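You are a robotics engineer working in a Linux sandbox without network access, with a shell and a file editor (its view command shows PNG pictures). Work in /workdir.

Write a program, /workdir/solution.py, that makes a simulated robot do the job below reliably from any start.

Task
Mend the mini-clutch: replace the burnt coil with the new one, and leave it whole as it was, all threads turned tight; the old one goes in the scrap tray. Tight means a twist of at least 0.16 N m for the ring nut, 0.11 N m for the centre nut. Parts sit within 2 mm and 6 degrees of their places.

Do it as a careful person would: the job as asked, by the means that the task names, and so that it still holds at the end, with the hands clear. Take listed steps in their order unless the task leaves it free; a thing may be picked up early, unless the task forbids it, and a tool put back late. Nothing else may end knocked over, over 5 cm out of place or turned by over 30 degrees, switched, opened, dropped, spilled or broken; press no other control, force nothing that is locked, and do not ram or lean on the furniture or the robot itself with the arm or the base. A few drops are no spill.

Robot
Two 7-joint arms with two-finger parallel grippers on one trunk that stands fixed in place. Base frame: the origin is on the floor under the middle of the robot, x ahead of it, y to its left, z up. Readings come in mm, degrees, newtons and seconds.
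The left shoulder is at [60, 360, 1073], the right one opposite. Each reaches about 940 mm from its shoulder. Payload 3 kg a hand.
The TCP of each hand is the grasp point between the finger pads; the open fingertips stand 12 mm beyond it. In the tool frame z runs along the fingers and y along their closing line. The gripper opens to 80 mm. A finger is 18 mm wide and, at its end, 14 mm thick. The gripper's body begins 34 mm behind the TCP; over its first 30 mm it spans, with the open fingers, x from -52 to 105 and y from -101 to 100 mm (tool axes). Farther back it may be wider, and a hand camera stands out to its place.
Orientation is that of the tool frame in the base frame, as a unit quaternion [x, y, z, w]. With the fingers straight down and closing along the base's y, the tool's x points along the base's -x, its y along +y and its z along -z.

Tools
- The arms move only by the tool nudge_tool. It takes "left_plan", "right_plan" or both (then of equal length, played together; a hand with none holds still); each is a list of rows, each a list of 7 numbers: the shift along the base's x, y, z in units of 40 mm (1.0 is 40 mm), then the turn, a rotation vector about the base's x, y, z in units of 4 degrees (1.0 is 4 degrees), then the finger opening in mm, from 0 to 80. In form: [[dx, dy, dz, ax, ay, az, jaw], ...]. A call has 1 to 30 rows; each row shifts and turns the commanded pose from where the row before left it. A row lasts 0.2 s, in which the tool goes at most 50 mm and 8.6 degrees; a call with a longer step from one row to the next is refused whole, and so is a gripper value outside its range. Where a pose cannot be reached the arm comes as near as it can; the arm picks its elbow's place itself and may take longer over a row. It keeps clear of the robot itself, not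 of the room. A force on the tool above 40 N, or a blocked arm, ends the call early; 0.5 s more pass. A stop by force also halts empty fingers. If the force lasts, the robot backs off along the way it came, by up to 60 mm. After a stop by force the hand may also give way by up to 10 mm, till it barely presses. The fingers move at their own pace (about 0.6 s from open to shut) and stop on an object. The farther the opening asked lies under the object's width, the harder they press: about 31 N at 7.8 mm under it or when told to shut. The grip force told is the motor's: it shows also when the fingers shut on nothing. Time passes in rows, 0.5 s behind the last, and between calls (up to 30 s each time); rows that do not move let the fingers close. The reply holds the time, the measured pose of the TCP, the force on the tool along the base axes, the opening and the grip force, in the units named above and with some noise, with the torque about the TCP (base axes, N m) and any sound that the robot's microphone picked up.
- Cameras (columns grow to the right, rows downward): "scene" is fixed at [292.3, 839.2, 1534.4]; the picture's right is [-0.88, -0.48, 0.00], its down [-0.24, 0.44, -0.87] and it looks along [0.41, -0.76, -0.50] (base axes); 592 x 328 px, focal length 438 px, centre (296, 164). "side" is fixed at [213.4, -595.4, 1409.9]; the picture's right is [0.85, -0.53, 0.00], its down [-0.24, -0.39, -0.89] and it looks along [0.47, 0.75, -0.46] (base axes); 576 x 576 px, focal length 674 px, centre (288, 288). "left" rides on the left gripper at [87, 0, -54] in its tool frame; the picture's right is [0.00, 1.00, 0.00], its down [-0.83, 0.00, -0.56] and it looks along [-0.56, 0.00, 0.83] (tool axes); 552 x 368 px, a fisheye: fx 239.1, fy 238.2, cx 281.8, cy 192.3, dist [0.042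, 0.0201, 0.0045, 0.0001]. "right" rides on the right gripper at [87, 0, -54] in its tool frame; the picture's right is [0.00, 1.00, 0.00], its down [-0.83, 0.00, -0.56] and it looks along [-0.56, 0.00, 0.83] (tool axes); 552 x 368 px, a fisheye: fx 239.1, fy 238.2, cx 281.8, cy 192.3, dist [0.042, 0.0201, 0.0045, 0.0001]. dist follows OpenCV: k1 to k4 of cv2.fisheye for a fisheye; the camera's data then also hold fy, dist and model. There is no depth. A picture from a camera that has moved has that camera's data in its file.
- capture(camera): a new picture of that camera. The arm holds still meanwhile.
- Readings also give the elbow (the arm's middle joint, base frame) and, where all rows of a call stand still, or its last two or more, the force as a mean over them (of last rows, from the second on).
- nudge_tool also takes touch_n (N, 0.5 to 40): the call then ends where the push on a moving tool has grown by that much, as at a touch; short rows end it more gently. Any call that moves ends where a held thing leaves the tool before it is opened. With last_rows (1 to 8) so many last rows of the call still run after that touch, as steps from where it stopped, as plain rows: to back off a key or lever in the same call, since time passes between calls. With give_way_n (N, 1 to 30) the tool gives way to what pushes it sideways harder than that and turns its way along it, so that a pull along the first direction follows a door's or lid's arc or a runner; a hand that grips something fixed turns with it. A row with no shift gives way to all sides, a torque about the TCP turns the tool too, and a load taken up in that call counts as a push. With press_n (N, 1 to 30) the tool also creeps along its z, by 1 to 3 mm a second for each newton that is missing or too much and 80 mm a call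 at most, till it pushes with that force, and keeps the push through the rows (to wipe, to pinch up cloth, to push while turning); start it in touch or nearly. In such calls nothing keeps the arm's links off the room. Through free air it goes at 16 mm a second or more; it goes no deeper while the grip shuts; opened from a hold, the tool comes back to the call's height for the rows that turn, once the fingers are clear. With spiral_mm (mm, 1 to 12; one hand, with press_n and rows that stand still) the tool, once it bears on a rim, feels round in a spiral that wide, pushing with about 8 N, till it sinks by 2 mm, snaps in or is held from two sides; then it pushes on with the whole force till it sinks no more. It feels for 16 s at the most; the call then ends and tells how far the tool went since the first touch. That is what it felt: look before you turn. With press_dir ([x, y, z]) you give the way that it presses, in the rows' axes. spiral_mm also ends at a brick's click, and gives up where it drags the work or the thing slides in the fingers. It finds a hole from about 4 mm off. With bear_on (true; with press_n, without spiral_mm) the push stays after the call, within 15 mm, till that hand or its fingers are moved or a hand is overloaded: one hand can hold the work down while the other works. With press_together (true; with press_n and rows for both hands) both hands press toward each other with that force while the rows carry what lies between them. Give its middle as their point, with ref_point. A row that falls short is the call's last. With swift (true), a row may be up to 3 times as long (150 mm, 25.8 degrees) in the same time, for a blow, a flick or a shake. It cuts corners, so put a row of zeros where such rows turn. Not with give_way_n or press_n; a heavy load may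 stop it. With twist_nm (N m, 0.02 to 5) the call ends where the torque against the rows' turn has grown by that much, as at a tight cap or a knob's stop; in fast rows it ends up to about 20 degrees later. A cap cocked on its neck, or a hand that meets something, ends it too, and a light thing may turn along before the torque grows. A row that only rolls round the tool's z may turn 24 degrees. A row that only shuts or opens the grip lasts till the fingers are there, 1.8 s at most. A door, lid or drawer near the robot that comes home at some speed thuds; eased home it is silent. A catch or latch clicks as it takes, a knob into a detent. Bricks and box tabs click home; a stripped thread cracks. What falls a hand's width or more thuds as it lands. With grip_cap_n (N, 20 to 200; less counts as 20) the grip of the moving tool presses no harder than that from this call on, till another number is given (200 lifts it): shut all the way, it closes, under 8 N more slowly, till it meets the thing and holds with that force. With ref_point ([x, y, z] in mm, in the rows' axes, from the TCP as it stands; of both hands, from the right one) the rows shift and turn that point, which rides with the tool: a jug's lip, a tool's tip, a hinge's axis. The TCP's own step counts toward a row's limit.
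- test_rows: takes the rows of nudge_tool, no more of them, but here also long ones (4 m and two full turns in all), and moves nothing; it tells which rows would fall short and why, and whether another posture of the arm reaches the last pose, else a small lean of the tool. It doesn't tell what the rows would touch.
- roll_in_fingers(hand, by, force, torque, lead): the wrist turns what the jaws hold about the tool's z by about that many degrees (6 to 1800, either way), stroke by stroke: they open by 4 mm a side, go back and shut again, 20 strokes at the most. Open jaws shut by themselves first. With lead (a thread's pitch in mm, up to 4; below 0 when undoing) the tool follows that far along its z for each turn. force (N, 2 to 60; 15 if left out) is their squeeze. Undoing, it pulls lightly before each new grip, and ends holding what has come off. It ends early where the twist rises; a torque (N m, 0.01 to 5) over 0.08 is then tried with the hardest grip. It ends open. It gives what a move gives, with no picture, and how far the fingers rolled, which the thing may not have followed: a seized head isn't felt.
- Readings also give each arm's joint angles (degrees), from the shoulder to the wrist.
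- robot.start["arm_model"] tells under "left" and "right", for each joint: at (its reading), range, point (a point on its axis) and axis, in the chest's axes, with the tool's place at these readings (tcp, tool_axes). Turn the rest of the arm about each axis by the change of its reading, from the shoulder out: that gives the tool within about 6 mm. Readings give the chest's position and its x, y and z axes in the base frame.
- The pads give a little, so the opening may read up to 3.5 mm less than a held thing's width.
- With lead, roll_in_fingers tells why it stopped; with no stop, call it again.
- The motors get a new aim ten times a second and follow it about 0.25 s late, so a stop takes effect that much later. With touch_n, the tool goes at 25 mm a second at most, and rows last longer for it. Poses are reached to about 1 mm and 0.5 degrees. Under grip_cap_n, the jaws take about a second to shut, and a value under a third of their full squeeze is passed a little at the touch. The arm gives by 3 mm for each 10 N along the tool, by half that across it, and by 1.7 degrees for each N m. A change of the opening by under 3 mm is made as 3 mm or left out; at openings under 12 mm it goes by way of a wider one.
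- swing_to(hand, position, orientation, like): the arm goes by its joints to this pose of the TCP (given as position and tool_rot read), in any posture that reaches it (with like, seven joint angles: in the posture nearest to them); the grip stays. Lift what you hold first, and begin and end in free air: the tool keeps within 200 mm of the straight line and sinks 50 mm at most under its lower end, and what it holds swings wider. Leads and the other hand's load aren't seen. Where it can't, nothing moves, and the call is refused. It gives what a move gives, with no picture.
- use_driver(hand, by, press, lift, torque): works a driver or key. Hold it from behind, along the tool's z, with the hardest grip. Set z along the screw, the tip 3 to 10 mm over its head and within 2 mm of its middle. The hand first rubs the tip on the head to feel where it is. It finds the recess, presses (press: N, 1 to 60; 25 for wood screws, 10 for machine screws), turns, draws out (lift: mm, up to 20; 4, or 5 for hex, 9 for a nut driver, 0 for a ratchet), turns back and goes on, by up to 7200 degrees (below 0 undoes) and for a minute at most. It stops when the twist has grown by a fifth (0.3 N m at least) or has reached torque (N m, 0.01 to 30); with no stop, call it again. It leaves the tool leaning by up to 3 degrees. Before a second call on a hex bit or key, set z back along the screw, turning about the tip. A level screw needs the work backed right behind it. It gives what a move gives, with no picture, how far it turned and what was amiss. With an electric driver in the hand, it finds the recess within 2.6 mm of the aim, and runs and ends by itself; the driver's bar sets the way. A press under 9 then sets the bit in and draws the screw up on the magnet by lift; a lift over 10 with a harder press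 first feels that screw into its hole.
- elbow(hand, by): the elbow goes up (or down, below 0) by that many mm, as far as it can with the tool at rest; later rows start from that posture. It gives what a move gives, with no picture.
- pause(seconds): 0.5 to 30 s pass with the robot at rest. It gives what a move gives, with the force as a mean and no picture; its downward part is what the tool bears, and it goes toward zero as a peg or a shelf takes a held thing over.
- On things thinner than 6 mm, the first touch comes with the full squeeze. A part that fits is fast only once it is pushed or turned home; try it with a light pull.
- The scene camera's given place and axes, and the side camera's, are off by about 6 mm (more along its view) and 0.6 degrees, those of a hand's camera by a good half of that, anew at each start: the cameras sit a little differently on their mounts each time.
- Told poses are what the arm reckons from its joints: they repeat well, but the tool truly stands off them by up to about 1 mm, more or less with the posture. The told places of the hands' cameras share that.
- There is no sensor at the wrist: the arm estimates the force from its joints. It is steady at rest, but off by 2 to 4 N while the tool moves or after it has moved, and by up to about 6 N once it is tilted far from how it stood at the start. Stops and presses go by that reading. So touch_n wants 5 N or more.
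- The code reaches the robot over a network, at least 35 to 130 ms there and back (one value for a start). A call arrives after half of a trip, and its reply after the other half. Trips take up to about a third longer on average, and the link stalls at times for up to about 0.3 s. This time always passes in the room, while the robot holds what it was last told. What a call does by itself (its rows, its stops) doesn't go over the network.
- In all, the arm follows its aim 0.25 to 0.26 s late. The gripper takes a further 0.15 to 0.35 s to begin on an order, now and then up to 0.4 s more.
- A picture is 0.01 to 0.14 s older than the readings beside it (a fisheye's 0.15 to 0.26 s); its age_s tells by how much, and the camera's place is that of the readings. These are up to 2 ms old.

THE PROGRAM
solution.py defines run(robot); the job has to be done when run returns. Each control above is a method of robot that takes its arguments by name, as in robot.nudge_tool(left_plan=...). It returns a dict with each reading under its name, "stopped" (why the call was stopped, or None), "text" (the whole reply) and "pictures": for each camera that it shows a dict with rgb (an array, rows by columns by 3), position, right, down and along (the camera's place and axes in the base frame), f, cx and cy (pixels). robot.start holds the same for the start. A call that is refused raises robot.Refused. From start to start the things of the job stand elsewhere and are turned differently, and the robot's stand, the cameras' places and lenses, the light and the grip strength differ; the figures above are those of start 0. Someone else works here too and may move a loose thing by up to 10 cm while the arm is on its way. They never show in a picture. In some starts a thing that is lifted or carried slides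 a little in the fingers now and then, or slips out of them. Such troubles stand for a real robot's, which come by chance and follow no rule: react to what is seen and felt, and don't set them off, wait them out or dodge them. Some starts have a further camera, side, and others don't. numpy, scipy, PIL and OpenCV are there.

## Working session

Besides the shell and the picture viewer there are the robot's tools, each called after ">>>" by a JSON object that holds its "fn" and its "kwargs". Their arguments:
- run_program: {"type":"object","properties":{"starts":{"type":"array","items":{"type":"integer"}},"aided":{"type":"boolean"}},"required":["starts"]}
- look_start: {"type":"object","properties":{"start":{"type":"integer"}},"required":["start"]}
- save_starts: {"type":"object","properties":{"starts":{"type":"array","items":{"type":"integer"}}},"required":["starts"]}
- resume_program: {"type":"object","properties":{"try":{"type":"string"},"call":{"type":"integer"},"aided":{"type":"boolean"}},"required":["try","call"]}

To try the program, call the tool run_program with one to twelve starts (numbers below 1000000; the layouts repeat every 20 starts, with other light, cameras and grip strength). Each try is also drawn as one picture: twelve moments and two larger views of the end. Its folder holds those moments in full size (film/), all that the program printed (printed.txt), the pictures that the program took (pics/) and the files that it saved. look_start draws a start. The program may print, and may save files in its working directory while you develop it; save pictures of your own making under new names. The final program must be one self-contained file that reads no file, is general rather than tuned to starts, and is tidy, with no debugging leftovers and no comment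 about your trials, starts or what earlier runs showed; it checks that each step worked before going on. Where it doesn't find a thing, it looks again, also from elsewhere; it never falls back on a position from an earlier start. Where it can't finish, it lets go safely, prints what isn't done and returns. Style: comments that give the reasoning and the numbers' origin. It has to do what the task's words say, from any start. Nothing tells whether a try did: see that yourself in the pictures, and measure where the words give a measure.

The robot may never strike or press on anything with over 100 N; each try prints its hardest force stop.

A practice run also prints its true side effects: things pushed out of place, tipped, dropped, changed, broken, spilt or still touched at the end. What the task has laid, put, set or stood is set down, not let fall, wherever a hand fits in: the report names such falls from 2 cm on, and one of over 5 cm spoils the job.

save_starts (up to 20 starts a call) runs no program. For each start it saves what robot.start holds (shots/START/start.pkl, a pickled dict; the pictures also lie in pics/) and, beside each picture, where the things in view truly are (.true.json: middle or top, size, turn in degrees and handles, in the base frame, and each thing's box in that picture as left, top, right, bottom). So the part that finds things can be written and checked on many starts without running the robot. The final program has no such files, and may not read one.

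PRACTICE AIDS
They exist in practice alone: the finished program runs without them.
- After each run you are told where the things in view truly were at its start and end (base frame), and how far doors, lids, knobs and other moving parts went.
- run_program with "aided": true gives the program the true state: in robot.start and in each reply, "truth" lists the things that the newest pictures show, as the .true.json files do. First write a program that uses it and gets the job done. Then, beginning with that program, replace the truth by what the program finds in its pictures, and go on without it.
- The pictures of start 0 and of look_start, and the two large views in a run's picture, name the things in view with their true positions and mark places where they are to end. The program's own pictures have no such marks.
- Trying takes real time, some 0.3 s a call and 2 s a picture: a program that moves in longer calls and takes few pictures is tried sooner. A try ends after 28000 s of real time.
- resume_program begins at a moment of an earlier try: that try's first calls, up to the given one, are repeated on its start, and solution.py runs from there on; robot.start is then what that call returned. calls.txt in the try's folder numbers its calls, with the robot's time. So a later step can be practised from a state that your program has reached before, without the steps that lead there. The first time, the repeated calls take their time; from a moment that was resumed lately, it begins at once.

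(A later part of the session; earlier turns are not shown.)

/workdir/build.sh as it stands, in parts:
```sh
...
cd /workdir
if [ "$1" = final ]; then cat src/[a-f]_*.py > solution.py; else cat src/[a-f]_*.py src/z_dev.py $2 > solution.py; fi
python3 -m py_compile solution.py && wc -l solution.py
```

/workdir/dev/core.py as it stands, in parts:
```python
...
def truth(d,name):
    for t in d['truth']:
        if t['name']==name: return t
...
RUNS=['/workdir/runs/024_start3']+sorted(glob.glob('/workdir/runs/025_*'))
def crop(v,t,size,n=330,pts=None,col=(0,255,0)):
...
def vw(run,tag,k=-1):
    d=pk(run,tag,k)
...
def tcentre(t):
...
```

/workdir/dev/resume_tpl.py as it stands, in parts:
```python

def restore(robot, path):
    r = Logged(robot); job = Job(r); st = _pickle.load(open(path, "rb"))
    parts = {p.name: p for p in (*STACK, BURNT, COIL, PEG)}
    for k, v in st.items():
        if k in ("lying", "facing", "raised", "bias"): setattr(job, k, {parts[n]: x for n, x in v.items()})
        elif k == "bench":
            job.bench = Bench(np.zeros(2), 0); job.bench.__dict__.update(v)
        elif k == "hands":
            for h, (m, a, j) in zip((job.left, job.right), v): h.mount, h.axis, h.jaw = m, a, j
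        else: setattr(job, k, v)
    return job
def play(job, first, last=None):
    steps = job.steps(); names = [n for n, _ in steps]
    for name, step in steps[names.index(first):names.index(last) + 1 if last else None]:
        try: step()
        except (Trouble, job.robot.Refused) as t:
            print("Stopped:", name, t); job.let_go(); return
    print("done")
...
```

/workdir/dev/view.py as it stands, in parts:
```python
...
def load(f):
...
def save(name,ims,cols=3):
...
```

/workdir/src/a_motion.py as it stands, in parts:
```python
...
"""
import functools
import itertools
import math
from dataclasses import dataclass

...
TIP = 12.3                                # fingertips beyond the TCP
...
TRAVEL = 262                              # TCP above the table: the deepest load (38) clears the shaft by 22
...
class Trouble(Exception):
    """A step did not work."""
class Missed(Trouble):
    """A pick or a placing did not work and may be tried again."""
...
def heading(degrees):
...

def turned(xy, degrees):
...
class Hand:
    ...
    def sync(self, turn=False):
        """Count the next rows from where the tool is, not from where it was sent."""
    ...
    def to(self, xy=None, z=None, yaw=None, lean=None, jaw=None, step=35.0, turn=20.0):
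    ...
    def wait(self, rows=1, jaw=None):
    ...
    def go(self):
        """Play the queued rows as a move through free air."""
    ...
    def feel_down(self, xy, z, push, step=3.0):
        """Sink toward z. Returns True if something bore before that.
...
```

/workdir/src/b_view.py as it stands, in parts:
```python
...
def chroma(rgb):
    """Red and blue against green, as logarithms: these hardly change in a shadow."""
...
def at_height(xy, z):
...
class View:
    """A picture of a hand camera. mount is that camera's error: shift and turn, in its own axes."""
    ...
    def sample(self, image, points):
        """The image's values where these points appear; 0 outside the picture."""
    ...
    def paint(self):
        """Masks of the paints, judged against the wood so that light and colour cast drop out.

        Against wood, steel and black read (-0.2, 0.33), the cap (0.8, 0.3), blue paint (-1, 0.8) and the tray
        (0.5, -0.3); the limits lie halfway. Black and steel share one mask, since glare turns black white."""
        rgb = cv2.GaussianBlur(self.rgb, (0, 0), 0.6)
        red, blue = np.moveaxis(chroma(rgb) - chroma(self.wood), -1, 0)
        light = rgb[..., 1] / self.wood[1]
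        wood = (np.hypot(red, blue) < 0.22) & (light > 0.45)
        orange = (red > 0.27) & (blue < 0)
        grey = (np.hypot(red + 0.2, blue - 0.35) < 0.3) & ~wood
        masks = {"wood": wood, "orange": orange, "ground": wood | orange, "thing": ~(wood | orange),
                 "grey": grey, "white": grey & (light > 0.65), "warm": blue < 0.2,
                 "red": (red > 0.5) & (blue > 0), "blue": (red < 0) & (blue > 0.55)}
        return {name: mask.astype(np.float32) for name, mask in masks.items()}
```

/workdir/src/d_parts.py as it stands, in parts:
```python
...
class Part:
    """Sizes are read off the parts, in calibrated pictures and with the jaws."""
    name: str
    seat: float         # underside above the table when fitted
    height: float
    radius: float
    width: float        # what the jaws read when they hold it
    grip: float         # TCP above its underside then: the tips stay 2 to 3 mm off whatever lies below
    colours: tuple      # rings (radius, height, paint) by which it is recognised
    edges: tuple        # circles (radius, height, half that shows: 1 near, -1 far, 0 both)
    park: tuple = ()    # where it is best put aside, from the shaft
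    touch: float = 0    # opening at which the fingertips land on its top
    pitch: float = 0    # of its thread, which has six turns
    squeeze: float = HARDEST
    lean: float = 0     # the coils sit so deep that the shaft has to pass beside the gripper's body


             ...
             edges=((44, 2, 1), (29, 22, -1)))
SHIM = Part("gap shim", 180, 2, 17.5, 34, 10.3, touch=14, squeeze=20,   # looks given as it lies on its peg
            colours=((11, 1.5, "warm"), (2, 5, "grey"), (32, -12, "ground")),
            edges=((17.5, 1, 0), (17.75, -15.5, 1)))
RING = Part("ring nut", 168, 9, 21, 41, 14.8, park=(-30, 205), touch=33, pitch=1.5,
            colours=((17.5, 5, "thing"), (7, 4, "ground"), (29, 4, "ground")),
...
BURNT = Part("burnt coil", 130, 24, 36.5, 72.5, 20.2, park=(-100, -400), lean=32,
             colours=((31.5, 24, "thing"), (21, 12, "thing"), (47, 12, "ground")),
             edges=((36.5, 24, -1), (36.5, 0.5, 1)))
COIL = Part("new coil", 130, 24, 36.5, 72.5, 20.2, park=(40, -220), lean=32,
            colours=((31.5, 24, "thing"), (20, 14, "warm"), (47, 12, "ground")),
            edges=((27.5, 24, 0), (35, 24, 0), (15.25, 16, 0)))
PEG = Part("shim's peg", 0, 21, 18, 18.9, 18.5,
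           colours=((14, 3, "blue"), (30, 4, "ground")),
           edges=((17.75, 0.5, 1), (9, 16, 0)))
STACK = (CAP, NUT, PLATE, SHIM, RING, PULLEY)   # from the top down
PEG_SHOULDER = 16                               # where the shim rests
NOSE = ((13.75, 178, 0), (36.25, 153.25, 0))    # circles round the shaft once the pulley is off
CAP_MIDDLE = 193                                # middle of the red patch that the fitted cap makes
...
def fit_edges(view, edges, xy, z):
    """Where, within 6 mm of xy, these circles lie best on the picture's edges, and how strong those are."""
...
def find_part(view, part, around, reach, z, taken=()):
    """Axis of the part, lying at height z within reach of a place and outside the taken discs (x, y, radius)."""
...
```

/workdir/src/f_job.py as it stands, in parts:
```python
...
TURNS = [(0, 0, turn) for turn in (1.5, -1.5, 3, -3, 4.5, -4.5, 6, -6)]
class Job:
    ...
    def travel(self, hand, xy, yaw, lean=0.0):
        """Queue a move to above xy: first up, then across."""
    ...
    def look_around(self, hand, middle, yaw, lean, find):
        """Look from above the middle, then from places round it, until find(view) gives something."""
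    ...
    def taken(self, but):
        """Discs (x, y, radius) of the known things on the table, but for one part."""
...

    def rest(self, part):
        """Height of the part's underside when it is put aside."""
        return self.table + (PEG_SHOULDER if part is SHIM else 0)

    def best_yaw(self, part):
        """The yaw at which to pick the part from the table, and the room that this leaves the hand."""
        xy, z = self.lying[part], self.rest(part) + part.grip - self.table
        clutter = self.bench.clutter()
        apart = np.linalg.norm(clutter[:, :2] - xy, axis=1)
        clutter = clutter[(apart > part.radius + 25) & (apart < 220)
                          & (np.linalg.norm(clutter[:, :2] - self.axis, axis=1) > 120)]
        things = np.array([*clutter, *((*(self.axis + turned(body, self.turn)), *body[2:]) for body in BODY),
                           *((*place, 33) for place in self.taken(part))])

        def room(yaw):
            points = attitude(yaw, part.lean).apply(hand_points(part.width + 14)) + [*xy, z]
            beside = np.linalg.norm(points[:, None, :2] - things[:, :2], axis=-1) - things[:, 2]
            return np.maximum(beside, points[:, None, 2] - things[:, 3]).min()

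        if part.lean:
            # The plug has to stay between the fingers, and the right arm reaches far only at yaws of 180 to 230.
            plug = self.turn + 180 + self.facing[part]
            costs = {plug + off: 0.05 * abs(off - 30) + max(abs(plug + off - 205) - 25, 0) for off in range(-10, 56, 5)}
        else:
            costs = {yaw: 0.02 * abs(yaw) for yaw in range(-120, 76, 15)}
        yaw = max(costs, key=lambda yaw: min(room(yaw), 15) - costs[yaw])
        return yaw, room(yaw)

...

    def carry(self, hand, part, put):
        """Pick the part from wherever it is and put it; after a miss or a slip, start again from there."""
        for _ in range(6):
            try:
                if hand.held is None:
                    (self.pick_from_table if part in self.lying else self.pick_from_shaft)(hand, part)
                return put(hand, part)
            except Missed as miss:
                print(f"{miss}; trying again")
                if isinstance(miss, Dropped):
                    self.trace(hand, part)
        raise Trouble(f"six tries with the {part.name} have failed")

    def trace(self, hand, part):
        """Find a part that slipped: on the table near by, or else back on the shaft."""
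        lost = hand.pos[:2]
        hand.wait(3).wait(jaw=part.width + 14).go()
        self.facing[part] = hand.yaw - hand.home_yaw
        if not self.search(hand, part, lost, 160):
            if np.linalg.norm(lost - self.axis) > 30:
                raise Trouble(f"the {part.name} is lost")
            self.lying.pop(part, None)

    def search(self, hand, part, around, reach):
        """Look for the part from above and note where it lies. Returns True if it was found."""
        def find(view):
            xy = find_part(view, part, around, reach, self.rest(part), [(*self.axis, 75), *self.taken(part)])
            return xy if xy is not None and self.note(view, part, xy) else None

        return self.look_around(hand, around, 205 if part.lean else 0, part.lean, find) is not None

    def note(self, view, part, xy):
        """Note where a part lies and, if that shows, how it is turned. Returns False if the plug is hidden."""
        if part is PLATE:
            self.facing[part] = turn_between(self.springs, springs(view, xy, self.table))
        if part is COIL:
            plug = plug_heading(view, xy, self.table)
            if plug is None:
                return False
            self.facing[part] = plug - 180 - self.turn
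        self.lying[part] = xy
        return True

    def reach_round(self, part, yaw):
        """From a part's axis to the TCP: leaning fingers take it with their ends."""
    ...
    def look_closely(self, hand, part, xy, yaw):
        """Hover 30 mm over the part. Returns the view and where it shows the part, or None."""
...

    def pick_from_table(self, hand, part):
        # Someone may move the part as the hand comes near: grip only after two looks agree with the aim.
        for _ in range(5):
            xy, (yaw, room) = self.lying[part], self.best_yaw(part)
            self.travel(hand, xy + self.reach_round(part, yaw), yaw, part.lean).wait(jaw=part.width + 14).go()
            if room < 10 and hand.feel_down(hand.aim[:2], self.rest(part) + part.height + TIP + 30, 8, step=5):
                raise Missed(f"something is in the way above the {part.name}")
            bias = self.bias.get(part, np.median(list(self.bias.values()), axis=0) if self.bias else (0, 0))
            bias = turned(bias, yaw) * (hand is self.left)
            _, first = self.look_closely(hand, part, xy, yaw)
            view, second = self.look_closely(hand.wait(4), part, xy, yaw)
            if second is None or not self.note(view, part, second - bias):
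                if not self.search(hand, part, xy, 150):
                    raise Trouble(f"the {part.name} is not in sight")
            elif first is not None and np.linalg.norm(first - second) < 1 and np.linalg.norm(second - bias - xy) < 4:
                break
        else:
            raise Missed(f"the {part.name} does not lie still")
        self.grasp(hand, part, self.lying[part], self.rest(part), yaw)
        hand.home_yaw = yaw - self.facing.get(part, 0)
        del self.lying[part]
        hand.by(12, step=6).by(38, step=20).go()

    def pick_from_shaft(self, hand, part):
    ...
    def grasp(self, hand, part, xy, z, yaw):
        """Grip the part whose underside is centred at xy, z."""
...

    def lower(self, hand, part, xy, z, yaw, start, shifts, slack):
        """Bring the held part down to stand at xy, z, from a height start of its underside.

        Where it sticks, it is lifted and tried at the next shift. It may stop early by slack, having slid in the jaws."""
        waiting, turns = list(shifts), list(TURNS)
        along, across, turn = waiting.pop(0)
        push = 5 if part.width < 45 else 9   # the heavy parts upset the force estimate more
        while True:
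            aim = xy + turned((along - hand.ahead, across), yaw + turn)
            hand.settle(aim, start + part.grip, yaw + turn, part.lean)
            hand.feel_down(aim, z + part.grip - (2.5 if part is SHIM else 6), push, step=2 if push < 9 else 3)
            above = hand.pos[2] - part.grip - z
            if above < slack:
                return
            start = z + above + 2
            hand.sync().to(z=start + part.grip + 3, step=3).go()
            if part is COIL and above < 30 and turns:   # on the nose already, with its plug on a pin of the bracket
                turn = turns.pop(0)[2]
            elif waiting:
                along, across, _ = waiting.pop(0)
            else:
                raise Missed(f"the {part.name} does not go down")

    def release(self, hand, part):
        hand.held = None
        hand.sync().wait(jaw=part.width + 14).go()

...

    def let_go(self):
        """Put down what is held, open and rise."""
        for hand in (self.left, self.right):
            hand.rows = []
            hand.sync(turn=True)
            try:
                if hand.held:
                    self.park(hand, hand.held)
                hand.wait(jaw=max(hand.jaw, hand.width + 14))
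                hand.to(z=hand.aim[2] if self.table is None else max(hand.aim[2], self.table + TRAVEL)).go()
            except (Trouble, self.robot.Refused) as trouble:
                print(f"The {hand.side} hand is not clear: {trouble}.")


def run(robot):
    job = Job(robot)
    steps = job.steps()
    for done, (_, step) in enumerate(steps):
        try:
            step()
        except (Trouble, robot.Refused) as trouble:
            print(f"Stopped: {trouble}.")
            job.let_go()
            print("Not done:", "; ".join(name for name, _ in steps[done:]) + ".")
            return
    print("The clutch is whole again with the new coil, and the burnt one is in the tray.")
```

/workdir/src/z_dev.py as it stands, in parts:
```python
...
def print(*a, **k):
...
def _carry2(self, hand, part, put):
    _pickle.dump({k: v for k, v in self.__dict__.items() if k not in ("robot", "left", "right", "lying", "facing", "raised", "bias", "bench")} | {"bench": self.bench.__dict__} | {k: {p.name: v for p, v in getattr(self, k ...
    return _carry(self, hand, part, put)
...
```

```bash
cd /workdir && for s in 0 6 11 12 17 18; do echo == $s; grep -n -i "left the tool" runs/025_start$s/log.txt | cut -c1-200; grep -v "^$" runs/025_start$s/printed.txt | cut -c1-170 | tail -32 | head -60; done | head -150
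```

```text
== 0
   GRASP centre nut [-0.2 -0.2  0. ] 12.2 [-0.3  0.6  0.4]
   INHAND gripped_centre nut centre nut tool xyz [-0.2  0.2 11. ] base [  0.2   0.2 -11. ] tilt 0 yaw 60.0 w 12.2
   INHAND lifted_centre nut centre nut tool xyz [-0.6  0.6 11.7] base [  0.6   0.6 -11.7] tilt 0 yaw 60.0 w 12.2
   INHAND above_centre nut centre nut tool xyz [-1.   0.3 11.8] base [ -0.2   1.  -11.8] tilt 0 yaw 145.0 w 12.2
   FIT centre nut z-goal -1.0 xy [-0.2  0.3] [-1.9 -1.1  0.8]
   INHAND fitted_centre nut centre nut tool xyz [-0.7  0.1 11.2] base [  0.    0.7 -11.2] tilt 0 yaw 145.0 w 12.2
   SCREW 0 z0-z -0.2 gain -0.9 F [-1.7 -0.1  4.8] T 0.21 w 12.2 g 31.4 []
   SCREW 1 z0-z -0.3 gain -0.8 F [-1.9 -0.5 -1.3] T 0.12 w 12.2 g 30.9 []
   SCREW 2 z0-z -0.6 gain -0.9 F [-1.3 -1.5 -0.9] T 0.12 w 12.2 g 31.6 []
   SCREW 3 z0-z -0.1 gain -0.9 F [-0.1 -0.8  0.1] T 0.11 w 12.2 g 31.2 []
   SCREW 4 z0-z -0.4 gain -0.9 F [-1.8 -0.9 -0.3] T 0.15 w 12.2 g 30.7 []
   SCREW 5 z0-z 0.4 gain -0.9 F [1.8 0.5 1.5] T 0.14 w 12.2 g 30.9 []
   SCREW 6 z0-z 0.2 gain -1.3 F [-1.5 -1.5 -0.2] T 0.09 w 12.2 g 31.7 []
   SCREW 7 z0-z -0.1 gain -0.1 F [ 2.3 -3.1  0.1] T 0.22 w 13.9 g 31.6 [(12.2, 0.14), (12.2, 0.11), (12.5, 0.28), (13.9, 0.22)]
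   CAM [(13.9, 0.19), (13.6, 0.18), (13.6, 0.17), (13.3, 0.01), (12.8, 0.08), (12.2, 0.04), (12.2, 0.31), (12.5, 0.3), (13.0, 0.28), (13.3, 0.24), (13.6, 0.26), (13.9, 0.
{'name': 'centre nut', 'centre': [720.0, 140.0, 1031.0], 'size': [17.0, 17.0, 10.0], 'yaw': 151.0, 'tilt': 0, 'foot_top_z': [1026.0, 1036.0]} {'name': 'clutch plate', 'ce
   IN {'name': 'centre nut', 'centre': [720.0, 140.0, 1031.0], 'size': [17.0, 17.0, 10.0], 'yaw': 151.0, 'tilt': 0, 'foot_top_z': [1026.0, 1036.0]}
   FOUND dust cap [550. 340. 849.] moved 0.0 -90.0 0 TCP [ 549.7  340.5 1009.9]
   CHOICE (15.0, 0)
   FOUND dust cap [550. 340. 849.] moved 0.0 -90.0 0 TCP [550.1 340.1 899.7]
   GRASP dust cap [-0.4  0.  -0.2] 24.1 [-1.3 -0.9  0.8]
   INHAND gripped_dust cap dust cap tool xyz [-0.4 -0.   5.3] base [ 0.4  0.  -5.3] tilt 0 yaw -90.0 w 24.1
   INHAND lifted_dust cap dust cap tool xyz [-0.5  0.5  5.1] base [ 0.5  0.5 -5.1] tilt 0 yaw -90.0 w 24.1
   INHAND above_dust cap dust cap tool xyz [-0.5 -0.2  5. ] base [ 0.5 -0.2 -5. ] tilt 0 yaw -90.0 w 24.1
   FIT dust cap z-goal -0.2 xy [-0.2 -0.2] [-1.4 -0.5 -0.2]
   INHAND fitted_dust cap dust cap tool xyz [-0.7 -0.   4.5] base [ 0.7  0.  -4.5] tilt 0 yaw -90.0 w 24.1
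   PUSH -0.20000000000004547 [-3.9  0.6 10.9] False
   PUSH -0.2999999999999545 [-3.4 -0.3 15.3] False
   PUSH -0.40000000000009095 [-6.2  1.6 18.7] False
  ! 457 t=766.6 nudge l n=3 d=[ 0.  0. -2.] jaw=0  p=[719.2, 139.7, 1041.1] ypr=[ 0.2 -0.6 -0. ] F=[-10.0, 1.1, 19.7] T=0.27 w=24.1 g=31.2 q7=24.3  ['heard: snap']
   PUSH -1.400000000000091 [-10.    1.1  19.7] True
   IN {'name': 'dust cap', 'centre': [720.0, 140.0, 1036.0], 'size': [25.0, 25.0, 18.0], 'yaw': -90.0, 'tilt': 0, 'foot_top_z': [1027.0, 1045.0]}
== 6
390:390 t=646.3 nudge l n=5 d=[ 0.  0. 50.] jaw=0  p=[609.8, 406.3, 914.5] ypr=[-0.3 -0.  -0.1] F=[1.0, 0.0, 1.0] T=0.03 w=47.5 g=0.0 q7=-4.8 stopped in row 5 (left hand): the held thing left the tool
   INHAND fitted_ring nut ring nut tool xyz [-0.1 -0.1 10.2] base [  0.1   0.1 -10.2] tilt 0 yaw 139.0 w 41.0
   SCREW 0 z0-z -0.8 gain -1.2 F [0.6 0.4 4.9] T -0.08 w 41.0 g 24.3 []
   SCREW 1 z0-z -0.7 gain -1.0 F [-0.1  1.1  1.9] T -0.1 w 41.0 g 24.5 []
   SCREW 2 z0-z -0.4 gain -1.0 F [-5.6  2.1  1.5] T 0.07 w 41.0 g 24.6 []
   SCREW 3 z0-z 0.8 gain -1.4 F [-2.9  1.2  0.8] T -0.06 w 40.7 g 24.7 []
   SCREW 4 z0-z 0.6 gain -0.9 F [3.2 0.  4.2] T -0.13 w 40.7 g 24.4 []
   SCREW 5 z0-z 0.2 gain -0.9 F [0.6 0.8 0.2] T -0.03 w 40.7 g 26.7 []
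   SCREW 6 z0-z -0.6 gain -1.1 F [-3.1  3.   0.4] T 0.03 w 41.0 g 24.7 []
   SCREW 7 z0-z -0.0 gain 0.3 F [ 0.3 -0.5  0.1] T 0.14 w 41.0 g 23.0 [(40.7, -0.16), (40.7, 0.15), (40.7, 0.15), (40.7, 0.14), (41.0, 0.15), (41.0, 0.26), (40.7, 0.17), 
   SCREW 8 z0-z 0.1 gain 0.3 F [-1.1  0.2  4.2] T 0.3 w 41.0 g 24.7 [(41.0, 0.12), (41.0, 0.22), (41.0, 0.15), (40.7, 0.19), (41.0, 0.05), (41.0, 0.26), (40.7, 0.24), (41
   IN {'name': 'ring nut', 'centre': [720.0, 90.0, 1013.0], 'size': [42.0, 42.0, 9.0], 'yaw': 138.0, 'tilt': 0, 'foot_top_z': [1008.0, 1017.0]}
   FOUND gap shim [595. 155. 857.] moved 0.5 -90.0 0 TCP [ 593.5  154.2 1009.6]
   CHOICE (14.7, -15)
   FOUND gap shim [595. 155. 857.] moved 0.0 -90.0 0 TCP [594.4 154.3 900.1]
   GRASP gap shim [ 0.8  0.1 -0.3] 33.5 [ 0.7 -0.4  2. ]
   INHAND gripped_gap shim gap shim tool xyz [ 0.7 -0.3  9. ] base [-0.8 -0.1 -9. ] tilt 0 yaw -90.0 w 33.5
   INHAND lifted_gap shim gap shim tool xyz [ 0.9 -0.2  9.4] base [-0.9  0.  -9.4] tilt 0 yaw -90.0 w 33.5
   INHAND above_gap shim gap shim tool xyz [0.2 0.3 8.8] base [-0.1  0.3 -8.8] tilt 0 yaw -90.0 w 33.5
   FIT gap shim z-goal 0.1 xy [0.2 0. ] [ 1.2 -0.5  5.9]
   INHAND fitted_gap shim gap shim tool xyz [0.4 0.2 9.6] base [-0.3  0.3 -9.6] tilt 0 yaw -91.0 w 33.5
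   IN {'name': 'gap shim', 'centre': [720.0, 90.0, 1021.0], 'size': [35.0, 35.0, 2.0], 'yaw': -91.0, 'tilt': 0, 'foot_top_z': [1020.0, 1022.0]}
   FOUND clutch plate [610. 406. 853.] moved 1.0 -93.0 0 TCP [ 609.9  404.4 1010. ]
   CHOICE (15.0, 0)
   FOUND clutch plate [610. 406. 853.] moved 0.0 -93.0 0 TCP [610.5 405.3 907.4]
   GRASP clutch plate [-0.1  0.   0.8] 58.0 [-0.8  0.   2.2]
   INHAND gripped_clutch plate clutch plate tool xyz [-0.1  0.  11.8] base [  0.1   0.  -11.8] tilt 0 yaw -93.0 w 58.0
  ! 390 t=646.3 nudge l n=5 d=[ 0.  0. 50.] jaw=0  p=[609.8, 406.3, 914.5] ypr=[-0.3 -0.  -0.1] F=[1.0, 0.0, 1.0] T=0.03 w=47.5 g=0.0 q7=-4.8 stopped in row 5 (left hand)
TROUBLE the clutch plate slipped out of the fingers
[{'name': 'new coil', 'centre': [705.0, 90.0, 982.0], 'size': [73.0, 103.0, 24.0], 'yaw': -90.0, 'tilt': 0, 'foot_top_z': [970.0, 994.0]}, {'name': 'six-rib pulley', 'cen
left [('new coil', [705.0, 90.0, 982.0], 0), ('six-rib pulley', [720.0, 90.0, 992.0], 0), ('gap shim', [720.0, 90.0, 1021.0], 0), ('clutch plate', [625.0, 430.0, 853.0], 
right [('new coil', [705.0, 90.0, 982.0], 0), ('six-rib pulley', [720.0, 90.0, 992.0], 0), ('gap shim', [720.0, 90.0, 1021.0], 0), ('clutch plate', [625.0, 430.0, 853.0],
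scene [('new coil', [705.0, 90.0, 982.0], 0), ('six-rib pulley', [720.0, 90.0, 992.0], 0), ('gap shim', [720.0, 90.0, 1021.0], 0), ('clutch plate', [625.0, 430.0, 853.0],
== 11
440:440 t=745.6 nudge l n=5 d=[ 0.  0. 50.] jaw=0  p=[548.9, 240.1, 904.3] ypr=[ 0.5  0.1 -0.1] F=[0.8, 2.7, -1.0] T=0.14 w=0.0 g=23.0 q7=16.7 stopped in row 5 (left hand): the held thing left the too
   IN {'name': 'clutch plate', 'centre': [720.0, 40.0, 1013.0], 'size': [88.0, 88.0, 26.0], 'yaw': -90.0, 'tilt': 0, 'foot_top_z': [1000.0, 1026.0]}
   FOUND centre nut [606. 265. 845.] moved 1.0 60.0 0 TCP [ 604.7  264.8 1009.6]
   CHOICE (15.0, 0)
   FOUND centre nut [606. 265. 845.] moved 0.0 60.0 0 TCP [606.2 264.4 891.7]
   GRASP centre nut [-0.2  0.1  0. ] 12.1 [0.9 1.5 2.5]
   INHAND gripped_centre nut centre nut tool xyz [-0.2 -0.1 11. ] base [  0.2  -0.1 -11. ] tilt 0 yaw 60.0 w 12.1
   INHAND lifted_centre nut centre nut tool xyz [-0.3  0.4 10.6] base [  0.3   0.4 -10.6] tilt 0 yaw 60.0 w 12.1
   INHAND above_centre nut centre nut tool xyz [ 0.   0.5 11.5] base [ -0.6   0.  -11.5] tilt 0 yaw 145.0 w 12.1
   FIT centre nut z-goal -1.2 xy [-0.6  0. ] [0.9 1.3 3. ]
   INHAND fitted_centre nut centre nut tool xyz [ 0.  -0.  10.7] base [  0.    0.  -10.7] tilt 0 yaw 145.0 w 12.1
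   SCREW 0 z0-z -0.7 gain -1.1 F [0.2 1.8 5.8] T 0.26 w 12.1 g 33.1 []
   SCREW 1 z0-z 0.7 gain -0.8 F [-0.6  0.8  4.2] T -0.05 w 12.1 g 33.2 []
   SCREW 2 z0-z -0.8 gain -0.9 F [ 6.4 -1.2  0.4] T 0.16 w 12.1 g 32.9 []
   SCREW 3 z0-z -0.3 gain -0.7 F [-0.9 -1.4  1.5] T 0.07 w 12.1 g 33.2 []
   SCREW 4 z0-z -0.2 gain -1.1 F [-1.6  0.4  1.4] T 0.11 w 12.1 g 33.1 []
   SCREW 5 z0-z 0.0 gain -1.0 F [-0.4  1.5  2.7] T -0.03 w 12.1 g 33.5 []
   SCREW 6 z0-z 0.6 gain -1.1 F [2.6 2.3 3.7] T -0.03 w 12.1 g 32.9 []
   SCREW 7 z0-z -0.2 gain -0.1 F [ 1.5  2.6 -0.6] T 0.31 w 13.8 g 33.0 [(12.1, 0.02), (12.1, 0.11), (12.4, 0.36), (13.8, 0.31)]
   CAM [(13.8, 0.27), (13.8, 0.27), (13.6, 0.22), (13.3, 0.04), (12.8, 0.19), (12.4, 0.09), (12.1, 0.16), (12.4, 0.38), (12.9, 0.4), (13.3, 0.25), (13.6, 0.34), (13.8, 0.
{'name': 'centre nut', 'centre': [720.0, 40.0, 1031.0], 'size': [17.0, 17.0, 10.0], 'yaw': 150.0, 'tilt': 0, 'foot_top_z': [1026.0, 1036.0]} {'name': 'clutch plate', 'cen
   IN {'name': 'centre nut', 'centre': [720.0, 40.0, 1031.0], 'size': [17.0, 17.0, 10.0], 'yaw': 150.0, 'tilt': 0, 'foot_top_z': [1026.0, 1036.0]}
   FOUND dust cap [550. 240. 849.] moved 0.0 -71.0 0 TCP [ 550.1  239.8 1009.7]
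   CHOICE (15.0, 0)
   FOUND dust cap [550. 240. 849.] moved 0.0 -71.0 0 TCP [549.8 239.6 899.7]
   GRASP dust cap [-0.6  0.  -0.1] 23.6 [1.2 1.  1.9]
   INHAND gripped_dust cap dust cap tool xyz [-0.6 -0.   5.4] base [ 0.6  0.  -5.4] tilt 0 yaw -71.0 w 23.6
  ! 440 t=745.6 nudge l n=5 d=[ 0.  0. 50.] jaw=0  p=[548.9, 240.1, 904.3] ypr=[ 0.5  0.1 -0.1] F=[0.8, 2.7, -1.0] T=0.14 w=0.0 g=23.0 q7=16.7 stopped in row 5 (left hand
TROUBLE the dust cap slipped out of the fingers
[{'name': 'new coil', 'centre': [705.0, 40.0, 982.0], 'size': [73.0, 103.0, 24.0], 'yaw': -90.0, 'tilt': 0, 'foot_top_z': [970.0, 994.0]}, {'name': 'six-rib pulley', 'cen
left [('new coil', [705.0, 40.0, 982.0], 0), ('six-rib pulley', [720.0, 40.0, 992.0], 0), ('clutch plate', [720.0, 40.0, 1013.0], 0), ('centre nut', [720.0, 40.0, 1031.0]
right [('new coil', [705.0, 40.0, 982.0], 0), ('six-rib pulley', [720.0, 40.0, 992.0], 0), ('clutch plate', [720.0, 40.0, 1013.0], 0), ('centre nut', [720.0, 40.0, 1031.0
scene [('new coil', [705.0, 40.0, 982.0], 0), ('six-rib pulley', [720.0, 40.0, 992.0], 0), ('clutch plate', [720.0, 40.0, 1013.0], 0), ('centre nut', [720.0, 40.0, 1031.0
== 12
   CHOICE (15.0, 0)
   FOUND centre nut [605. 315. 845.] moved 0.0 60.0 0 TCP [605.5 315.5 892. ]
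   GRASP centre nut [ 0.2  0.1 -0.4] 12.5 [0.7 1.1 2.6]
   INHAND gripped_centre nut centre nut tool xyz [ 0.2 -0.1 10.6] base [ -0.2  -0.1 -10.6] tilt 1 yaw 60.0 w 12.5
   INHAND lifted_centre nut centre nut tool xyz [ 0.1 -0.3 11.2] base [ -0.1  -0.3 -11.2] tilt 1 yaw 60.0 w 12.5
   INHAND above_centre nut centre nut tool xyz [-0.6 -0.  10.6] base [  0.1   0.6 -10.6] tilt 1 yaw 145.0 w 12.5
   FIT centre nut z-goal -0.7 xy [0.3 0.5] [1.  1.4 3.9]
   INHAND fitted_centre nut centre nut tool xyz [-0.1  0.2 10.6] base [ -0.2   0.1 -10.6] tilt 0 yaw 145.0 w 12.2
   SCREW 0 z0-z -1.1 gain -1.0 F [-1.   1.8  5.8] T 0.23 w 12.2 g 25.4 []
   SCREW 1 z0-z -0.2 gain -0.9 F [3.5 1.6 1.6] T 0.16 w 12.2 g 26.1 []
   SCREW 2 z0-z 0.8 gain -1.2 F [-0.2  0.2  1.8] T 0.04 w 12.2 g 26.7 []
   SCREW 3 z0-z -0.5 gain -1.0 F [1.  0.2 1.4] T 0.09 w 12.2 g 26.1 []
   SCREW 4 z0-z -0.6 gain -0.8 F [-4.5  1.4  2.1] T 0.35 w 12.2 g 26.7 []
   SCREW 5 z0-z 0.4 gain -1.3 F [-0.3  1.   6.3] T 0.1 w 12.2 g 26.4 []
   SCREW 6 z0-z -0.2 gain -0.6 F [0.1 1.3 3.2] T 0.19 w 12.2 g 26.4 []
   SCREW 7 z0-z 0.5 gain -0.1 F [-0.6  1.1  3. ] T 0.35 w 13.0 g 28.5 [(12.2, 0.13), (12.2, 0.11), (13.0, 0.35)]
   CAM [(13.3, 0.42), (13.5, 0.49), (13.8, 0.19), (13.8, 0.34), (13.8, 0.21), (13.8, 0.22), (13.5, 0.2), (13.0, 0.09), (12.5, 0.03), (12.2, 0.12), (12.2, 0.52), (12.7, 0.
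{'name': 'centre nut', 'centre': [720.0, 90.0, 1031.0], 'size': [17.0, 17.0, 10.0], 'yaw': 152.0, 'tilt': 0, 'foot_top_z': [1026.0, 1036.0]} {'name': 'clutch plate', 'cen
   IN {'name': 'centre nut', 'centre': [720.0, 90.0, 1031.0], 'size': [17.0, 17.0, 10.0], 'yaw': 152.0, 'tilt': 0, 'foot_top_z': [1026.0, 1036.0]}
   FOUND dust cap [551. 289. 849.] moved 1.4 -90.0 0 TCP [ 549.7  289.8 1010. ]
   CHOICE (15.0, 0)
   FOUND dust cap [551. 289. 849.] moved 0.0 -90.0 0 TCP [551.4 288.9 900.3]
   GRASP dust cap [-0.3 -0.1  0. ] 24.2 [0.5 1.3 1.8]
   INHAND gripped_dust cap dust cap tool xyz [-0.4  0.1  5.5] base [ 0.3  0.1 -5.5] tilt 0 yaw -90.0 w 24.2
   INHAND lifted_dust cap dust cap tool xyz [0.2 0.6 4.8] base [-0.2  0.6 -4.8] tilt 0 yaw -90.0 w 24.2
   INHAND above_dust cap dust cap tool xyz [-0.4  0.3  5.2] base [ 0.4  0.3 -5.2] tilt 0 yaw -90.0 w 24.2
   FIT dust cap z-goal -0.5 xy [ 0.3 -0.1] [0.3 1.3 3.2]
   INHAND fitted_dust cap dust cap tool xyz [-0.1  0.4  4.7] base [ 0.1  0.4 -4.7] tilt 0 yaw -90.0 w 24.2
   PUSH -0.40000000000009095 [ 0.8  1.6 13. ] False
  ! 460 t=755.7 nudge l n=4 d=[ 0.  0. -3.] jaw=0  p=[719.8, 89.8, 1041.5] ypr=[ 0.1 -0.3  0.1] F=[-2.2, 3.0, 17.1] T=0.17 w=24.2 g=35.1 q7=27.5  ['heard: snap']
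   PUSH -1.2000000000000455 [-2.2  3.  17.1] True
   IN {'name': 'dust cap', 'centre': [720.0, 90.0, 1036.0], 'size': [25.0, 25.0, 18.0], 'yaw': -90.0, 'tilt': 0, 'foot_top_z': [1027.0, 1045.0]}
== 17
   CHOICE (15.0, 0)
   FOUND centre nut [605. 314. 845.] moved 0.0 60.0 0 TCP [604.9 314.3 892.2]
   GRASP centre nut [-0.2  0.1 -0.1] 12.6 [-0.5  0.1 -0.1]
   INHAND gripped_centre nut centre nut tool xyz [-0.2 -0.1 10.9] base [  0.2  -0.1 -10.9] tilt 0 yaw 60.0 w 12.6
   INHAND lifted_centre nut centre nut tool xyz [-0.5 -0.1 11. ] base [  0.5  -0.1 -11. ] tilt 0 yaw 60.0 w 12.6
   INHAND above_centre nut centre nut tool xyz [-1.5  0.4 10.8] base [ -0.3   1.5 -10.8] tilt 0 yaw 145.0 w 12.3
   FIT centre nut z-goal -1.0 xy [-0.1  0.6] [1.6 0.3 0.5]
   INHAND fitted_centre nut centre nut tool xyz [-0.9  0.3 11.1] base [ -0.2   0.9 -11.1] tilt 0 yaw 145.0 w 12.3
   SCREW 0 z0-z -1.2 gain -1.1 F [0.2 3.2 5.2] T -0.16 w 12.3 g 26.6 []
   SCREW 1 z0-z 0.3 gain -1.4 F [ 0.4 -1.8  0.9] T -0.19 w 12.3 g 28.7 []
   SCREW 2 z0-z -0.1 gain -1.1 F [ 0.3 -0.2  0.3] T -0.23 w 12.3 g 27.4 []
   SCREW 3 z0-z 0.2 gain -1.0 F [3.3 0.9 0.1] T -0.16 w 12.3 g 27.9 []
   SCREW 4 z0-z -0.7 gain -1.2 F [ 4.   0.3 -0.5] T -0.19 w 12.3 g 28.5 []
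   SCREW 5 z0-z 0.4 gain -1.2 F [3.  2.9 2.2] T -0.23 w 12.3 g 28.5 []
   SCREW 6 z0-z 0.1 gain -1.2 F [ 0.2  0.5 -1.3] T -0.18 w 12.3 g 28.4 []
```

```bash
cd /workdir && cat > /tmp/t.py <<'E'
exec(open('/workdir/dev/core.py').read())
ims=[]
for f in sorted(glob.glob('runs/034_start39/c0*.pkl'))[1:]:
    d=pickle.load(open(f,'rb')); v=View(d['pic'],np.array([-2.38,-1.27,-5.65,-0.17,0.04,-0.24]))
    ims.append(crop(v,[690,295,841],90,300))
    print(f, v.wood, v.sample(v.rgb,np.array([[[690,306,842.],[701,295,842],[690,325,840]]])))
    for e in (((17.5,2,0),(5.7,1,0)),((17.5,0,1),(17.5,2,-1),(5.7,2,1),(5.7,0,-1))):
        print(fit_edges(v,e,np.array([691,296.]),840.3), fit_edges(v,e,np.array([691,356.]),840.3))
save('fallen',ims)
E
python3 /tmp/t.py
```

```text
runs/034_start39/c017__.pkl [154. 121.  79.] [[[104.69  88.05  50.07]
  [138.22 120.19  73.94]
  [142.28 113.07  71.7 ]]]
(array([690.8, 294.9]), np.float32(0.5299447)) (array([688.7, 360.9]), np.float32(0.2100894))
(array([691. , 294.7]), np.float32(0.49755824)) (array([688.95, 361.15]), np.float32(0.21668835))
runs/034_start39/c019__.pkl [205. 166. 113.] [[[237.57 214.64 144.82]
  [252.08 228.96 161.48]
  [211.09 177.05 129.8 ]]]
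(array([691.55, 294.6 ]), np.float32(0.607414)) (array([685.3, 350.3]), np.float32(0.21315518))
(array([691.65, 294.6 ]), np.float32(0.5844313)) (array([685.75, 350.45]), np.float32(0.2206891))
```

View /workdir/pics/fallen.png

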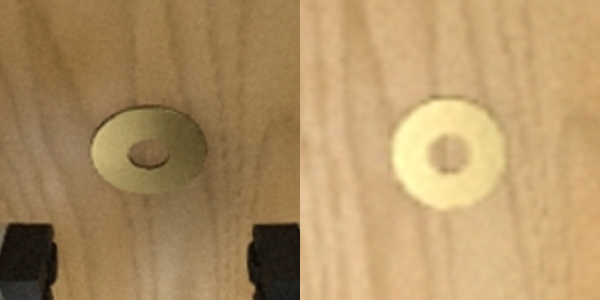

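```bash
cd /workdir && cat > /tmp/t.py <<'E'
exec(open('/workdir/dev/core.py').read())
out=np.array([heading(a) for a in range(0,360,10)])
def rb(v,pts):
    rgb=cv2.GaussianBlur(v.rgb,(0,0),.6); c=chroma(rgb)-chroma(v.wood)
    s=v.sample(c,pts[None])[0]; k=s[:,0]+0.6*s[:,1]
    return np.median(s,0), np.percentile(k,[10,50,90])
ims=[]
for run in RUNS:
  for tag in ('far_gapshim','near_gapshim'):
    v,d=vw(run,tag); c=tcentre(truth(d,'gap shim'))
    print(run[-7:],tag[:4],*rb(v,at_height(c[:2]+11*out,858)),'wood',*rb(v,at_height(c[:2]+45*out[6:30],840)))
    ims.append(crop(v,c,70,180))
save('shims',ims,7)
E
python3 /tmp/t.py
```

```text
_start3 far_ [-0.16  0.04] [-0.15 -0.13 -0.09] wood [-0.01  0.03] [-0.    0.01  0.02]
_start3 near [-0.05 -0.14] [-0.15 -0.14 -0.12] wood [ 0.02 -0.04] [-0.02 -0.    0.  ]
_start0 far_ [-0.15  0.05] [-0.15 -0.12 -0.09] wood [-0.02  0.05] [-0.    0.    0.01]
_start0 near [-0.06 -0.12] [-0.15 -0.13 -0.1 ] wood [ 0.01 -0.02] [-0.01 -0.    0.01]
start11 far_ [-0.15  0.04] [-0.14 -0.13 -0.09] wood [-0.01  0.03] [-0.    0.01  0.02]
start11 near [-0.06 -0.13] [-0.16 -0.13 -0.11] wood [ 0.01 -0.03] [-0.02 -0.01  0.  ]
start12 far_ [-0.11  0.03] [-0.11 -0.1  -0.09] wood [-0.02  0.04] [-0.01  0.    0.01]
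start12 near [-0.05 -0.14] [-0.16 -0.13 -0.12] wood [ 0.01 -0.01] [-0.01  0.    0.01]
start17 far_ [-0.2   0.16] [-0.16 -0.11 -0.05] wood [-0.01  0.04] [-0.    0.01  0.02]
start17 near [-0.04 -0.16] [-0.16 -0.14 -0.11] wood [ 0.01 -0.03] [-0.02 -0.01 -0.  ]
start18 far_ [-0.16  0.15] [-0.12 -0.07 -0.04] wood [-0.02  0.05] [-0.    0.01  0.03]
start18 near [-0.07 -0.13] [-0.18 -0.14 -0.11] wood [ 0.   -0.02] [-0.02 -0.01  0.01]
_start6 far_ [-0.14  0.04] [-0.13 -0.12 -0.08] wood [-0.01  0.05] [0.01 0.01 0.03]
_start6 near [-0.07 -0.08] [-0.14 -0.12 -0.1 ] wood [ 0.01 -0.02] [-0.02 -0.01  0.  ]
```

```bash
cd /workdir && cat > /tmp/t.py <<'E'
exec(open('/workdir/dev/core.py').read())
out=np.array([heading(a) for a in range(0,360,10)])
ims=[]
for run in RUNS[:3]:
    v,d=vw(run,'parked_burntcoil'); t=truth(d,'burnt coil'); c=tcentre(t)
    ims.append(crop(v,[*c[:2],856],130,400,np.concatenate([at_height(c[:2]+36.5*out,868),at_height(c[:2]+36.5*out,844.5)])))
    print([(e,round(float(fit_edges(v,(e,),c[:2],844)[1]),2)) for e in ((36.5,24,-1),(36.5,24,1),(36.5,.5,1),(27.5,24,0),(35,24,0),(15.25,12,0),(15.25,16,0))])
save('burnt',ims,3)
E
python3 /tmp/t.py
```

```text
[((36.5, 24, -1), 0.57), ((36.5, 24, 1), 0.52), ((36.5, 0.5, 1), 0.4), ((27.5, 24, 0), 0.32), ((35, 24, 0), 0.44), ((15.25, 12, 0), 0.39), ((15.25, 16, 0), 0.36)]
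[((36.5, 24, -1), 0.6), ((36.5, 24, 1), 0.57), ((36.5, 0.5, 1), 0.42), ((27.5, 24, 0), 0.35), ((35, 24, 0), 0.48), ((15.25, 12, 0), 0.38), ((15.25, 16, 0), 0.36)]
[((36.5, 24, -1), 0.64), ((36.5, 24, 1), 0.57), ((36.5, 0.5, 1), 0.44), ((27.5, 24, 0), 0.37), ((35, 24, 0), 0.49), ((15.25, 12, 0), 0.42), ((15.25, 16, 0), 0.39)]
```

View /workdir/pics/burnt.png

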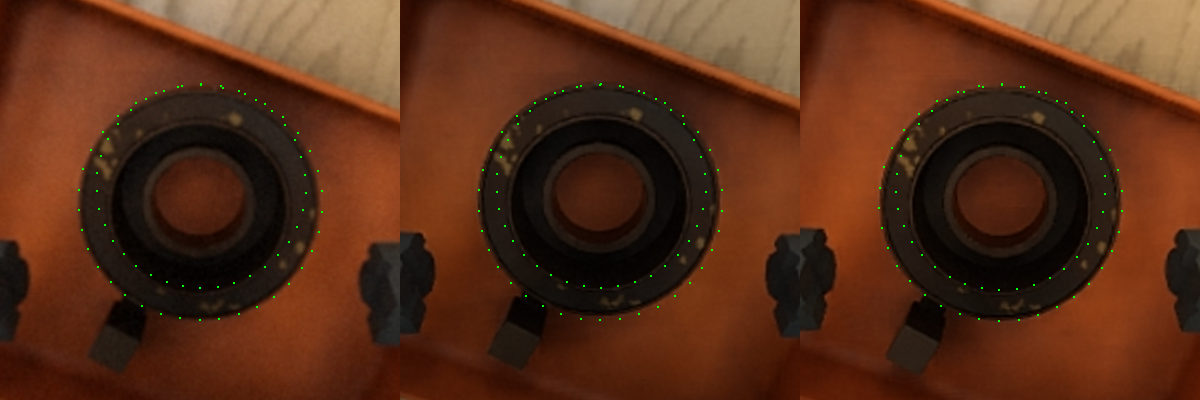

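```bash
cd /workdir && python3 - <<'E'
def sub(f,*pairs):
    s=open(f).read()
    for a,b in pairs:
        assert s.count(a)==1,(f,a,s.count(a))
        s=s.replace(a,b)
    open(f,'w').write(s)
sub('src/a_motion.py',('from dataclasses import dataclass','from dataclasses import dataclass, replace'))
sub('src/b_view.py',('''"warm": blue < 0.2,
''','''"warm": blue < 0.2,
                 "brass": (red + 0.6 * blue < -0.05) & (blue < 0.3),
'''),('''(0.5, -0.3); the limits lie halfway. Black''','''(0.5, -0.3), brass (-0.1, -0.05); the limits lie halfway. Black'''))
sub('src/d_parts.py',('''edges=((36.5, 24, -1), (36.5, 0.5, 1)))''','''edges=((36.5, 24, 0),))'''),
('''    touch: float = 0 ''','''    rest: float = 0     # underside above the table there
    touch: float = 0 '''),
('''SHIM = Part("gap shim", 180, 2, 17.5, 34, 10.3, touch=14, squeeze=20,   # looks given as it lies on its peg
            colours=((11, 1.5, "warm"), (2, 5, "grey"), (32, -12, "ground")),
            edges=((17.5, 1, 0), (17.75, -15.5, 1)))
''','''SHIM = Part("gap shim", 180, 2, 17.5, 34, 10.3, rest=16, touch=14, squeeze=20,   # it is put aside on a peg
            colours=((11, 1.5, "brass"), (2, 5, "grey"), (32, -12, "ground")),
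            edges=((17.5, 1, 0), (17.75, -15.5, 1)))
FALLEN = replace(SHIM, rest=0, grip=TIP - 1,   # the shim flat on the table: the tips have to bear on the wood
                 colours=((11, 2, "brass"), (2, 0, "wood"), (25, 0, "wood")),
                 edges=((17.5, 2, 0), (5.7, 1, 0)))
'''),
('''PEG_SHOULDER = 16                               # where the shim rests
''',''))
s=open('src/f_job.py').read()
a=s.index('    def rest(self, part):'); b=s.index('    def best_yaw')
s=s[:a]+s[b:]
s=s.replace('self.rest(part) + part.grip - self.table','part.rest + part.grip').replace('self.rest(part)','self.table + part.rest')
a=s.index('    def carry(self'); b=s.index('    def note(self')
s=s[:a]+'''    def carry(self, hand, part, put):
        """Pick the part from wherever it is and put it; after a miss or a slip, start again from there."""
        for _ in range(6):
            try:
                if hand.held is None:
                    lying = [form for form in self.lying if form.name == part.name]
                    self.pick_from_table(hand, *lying) if lying else self.pick_from_shaft(hand, part)
                return put(hand, part)
            except Missed as miss:
                print(f"{miss}; trying again")
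                if isinstance(miss, Dropped):
                    self.trace(hand, part)
        raise Trouble(f"six tries with the {part.name} have failed")

    def trace(self, hand, part):
        """Find a part that slipped: on the table near by, or else back on the shaft."""
        lost = hand.pos[:2]
        hand.wait(3).wait(jaw=part.width + 14).go()
        self.facing[part] = hand.yaw - hand.home_yaw
        if not self.search(hand, part, lost, 160) and np.linalg.norm(lost - self.axis) > 30:
            raise Trouble(f"the {part.name} is lost")

    def search(self, hand, part, around, reach):
        """Look for the part from above and note where it lies. Returns True if it was found."""
        forms = (SHIM, FALLEN) if part.name == SHIM.name else (part,)
        self.lying = {other: xy for other, xy in self.lying.items() if other not in forms}

        def find(view):
            for form in forms:
                xy = find_part(view, form, around, reach, self.table + form.rest, [(*self.axis, 75), *self.taken(form)])
                if xy is not None and self.note(view, form, xy):
                    return xy
            return None

        return self.look_around(hand, around, 205 if part.lean else 0, part.lean, find) is not None

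'''+s[b:]
a=s.index('    def pick_from_table(self'); b=s.index('        self.grasp(hand, part, self.lying[part]')
s=s[:a]+'''    def pick_from_table(self, hand, part):
        xy, (yaw, room) = self.lying[part], self.best_yaw(part)
        self.travel(hand, xy + self.reach_round(part, yaw), yaw, part.lean).wait(jaw=part.width + 14).go()
        if room < 10 and hand.feel_down(hand.aim[:2], self.table + part.rest + part.height + TIP + 30, 8, step=5):
            raise Missed(f"something is in the way above the {part.name}")
        bias = self.bias.get(part, np.median(list(self.bias.values()), axis=0) if self.bias else (0, 0))
        bias = turned(bias, yaw) * (hand is self.left)
        for corrected in range(5):   # look, correct the aim, and look again till the two agree
            xy = self.lying[part]
            view, seen = self.look_closely(hand, part, xy, yaw)
            if seen is None or not self.note(view, part, seen - bias):
                if not self.search(hand, part, xy, 150):
                    raise Trouble(f"the {part.name} is not in sight")
                raise Missed(f"the {part.name} has been moved")
            if corrected and np.linalg.norm(self.lying[part] - xy) < 1.2:
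                break
        else:
            raise Missed(f"the looks at the {part.name} do not agree")
'''+s[b:]
s=s.replace('''                    self.pick_from_table(hand, *lying) if lying else self.pick_from_shaft(hand, part)
''','''                    if lying:
                        self.pick_from_table(hand, *lying)
                    else:
                        self.pick_from_shaft(hand, part)
''')
# the held form's grip
a=s.index('    def lower(self'); b=s.index('    def release(')
t=s[a:b].replace('part.grip','grip').replace('''        waiting, turns = list(shifts), list(TURNS)''','''        grip, waiting, turns = hand.held.grip, list(shifts), list(TURNS)''')
s=s[:a]+t+s[b:]
a=s.index('    def let_go(self'); b=s.index('\n\ndef run(robot)')
s=s[:a]+'''    def let_go(self, hand):
        """Put down what is held, in a free place or else right below; then open and rise."""
        hand.rows = []
        hand.sync(turn=True)
        with contextlib.suppress(Trouble, self.robot.Refused):
            if hand.held:
                self.carry(hand, SHIM if hand.held is FALLEN else hand.held, self.park)
        with contextlib.suppress(Trouble, self.robot.Refused):
            if hand.held:
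                hand.feel_down(hand.pos[:2], self.table, 9, step=5)
            hand.held = None
            hand.sync(turn=True).wait(jaw=max(hand.jaw, hand.width + 14))
            hand.to(z=hand.aim[2] if self.table is None else max(hand.aim[2], self.table + TRAVEL)).go()
'''+s[b:]
s=s.replace('''            job.let_go()
''','''            job.let_go(job.left)
            job.let_go(job.right)
''')
open('src/f_job.py','w').write(s)
sub('src/a_motion.py',('import functools\n','import contextlib\nimport functools\n'))
sub('dev/resume_tpl.py',('job.let_go(); return','job.let_go(job.left); job.let_go(job.right); return'))
sub('src/z_dev.py',('''{p.name: v for p, v in getattr(self, k).items()}''','''{"fallen" if p is FALLEN else p.name: v for p, v in getattr(self, k).items()}'''))
sub('dev/resume_tpl.py',('''(*STACK, BURNT, COIL, PEG)}''','''(*STACK, BURNT, COIL, PEG)} | {"fallen": FALLEN}'''))
E
cat > /tmp/t.py <<'E'
exec(open('/workdir/dev/core.py').read())
for run in RUNS:
  o=[]
  for tag in ('far_gapshim','near_gapshim','parked_gapshim'):
    v,d=vw(run,tag)
    t=truth(d,'gap shim'); c=tcentre(t) if t else None
    r=find_part(v,SHIM,c[:2]+[7,-5],150 if 'far' in tag else 24,856,[(720,c[1]-65,75)])
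    o.append(None if r is None else r-c[:2])
    o.append(find_part(v,FALLEN,c[:2],150,840,[(720,c[1]-65,75),(*c[:2],18)]))
  v,d=vw(run,'parked_burntcoil')
  t=truth(d,'burnt coil'); c=tcentre(t)
  r=find_part(v,BURNT,c[:2]+[7,-5],24,844); print(o,'   burnt',None if r is None else r-c[:2])
for f in sorted(glob.glob('runs/034_start39/c0*.pkl'))[1:]:
    d=pickle.load(open(f,'rb')); v=View(d['pic'],np.array([-2.38,-1.27,-5.65,-0.17,0.04,-0.24]))
    print(find_part(v,FALLEN,np.array([650,280.]),150,840.3,[(720,90,75)]),find_part(v,SHIM,np.array([650,280.]),150,856.3,[(720,90,75)]))
# park check with the held part, from the recorded pictures
E
python3 /tmp/t.py; ./build.sh dev; grep -n "self.table + part.rest" src/f_job.py | cut -c1-170
```

```text
[array([-1.05, -0.65]), None, array([-0.25, -0.55]), None, array([-0.15, -0.55]), None]    burnt [-0.45  0.15]
[array([0.1, 0.7]), None, array([-0.45, -0.3 ]), None, array([-0.15,  0.25]), None]    burnt [0.9 0.6]
[array([ 0.95, -1.2 ]), None, array([ 0.95, -1.1 ]), None, array([ 1.25, -1.1 ]), None]    burnt [-0.1  -0.25]
[array([ 0.7 , -0.15]), None, array([ 0.7, -0.1]), None, array([ 0.6 , -0.25]), None]    burnt [0.7  0.35]
[array([ 1.1, -0.8]), None, array([ 0.95, -0.55]), None, array([ 0.95, -0.45]), None]    burnt [0.05 0.25]
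[array([-1.6, -0.8]), None, array([-1.6, -0.5]), None, array([-1.95, -0.05]), None]    burnt [-0.05  0.05]
[array([-0.55, -0.7 ]), None, array([-0.35, -0.35]), None, array([-0.45, -0.15]), None]    burnt [-0.15 -0.05]
[690.75 294.95] None
[691.5  294.65] None
1133 solution.py
255:        hand.to(xy + self.reach_round(part, yaw), self.table + part.rest + part.height + TIP + 30, yaw, part.lean)
257:        return view, find_part(view, part, xy, 24, self.table + part.rest)
262:        if room < 10 and hand.feel_down(hand.aim[:2], self.table + part.rest + part.height + TIP + 30, 8, step=5):
277:        self.grasp(hand, part, self.lying[part], self.table + part.rest, yaw)
425:        xy = self.set_down(hand, part, xy, self.table + part.rest, yaw)
```

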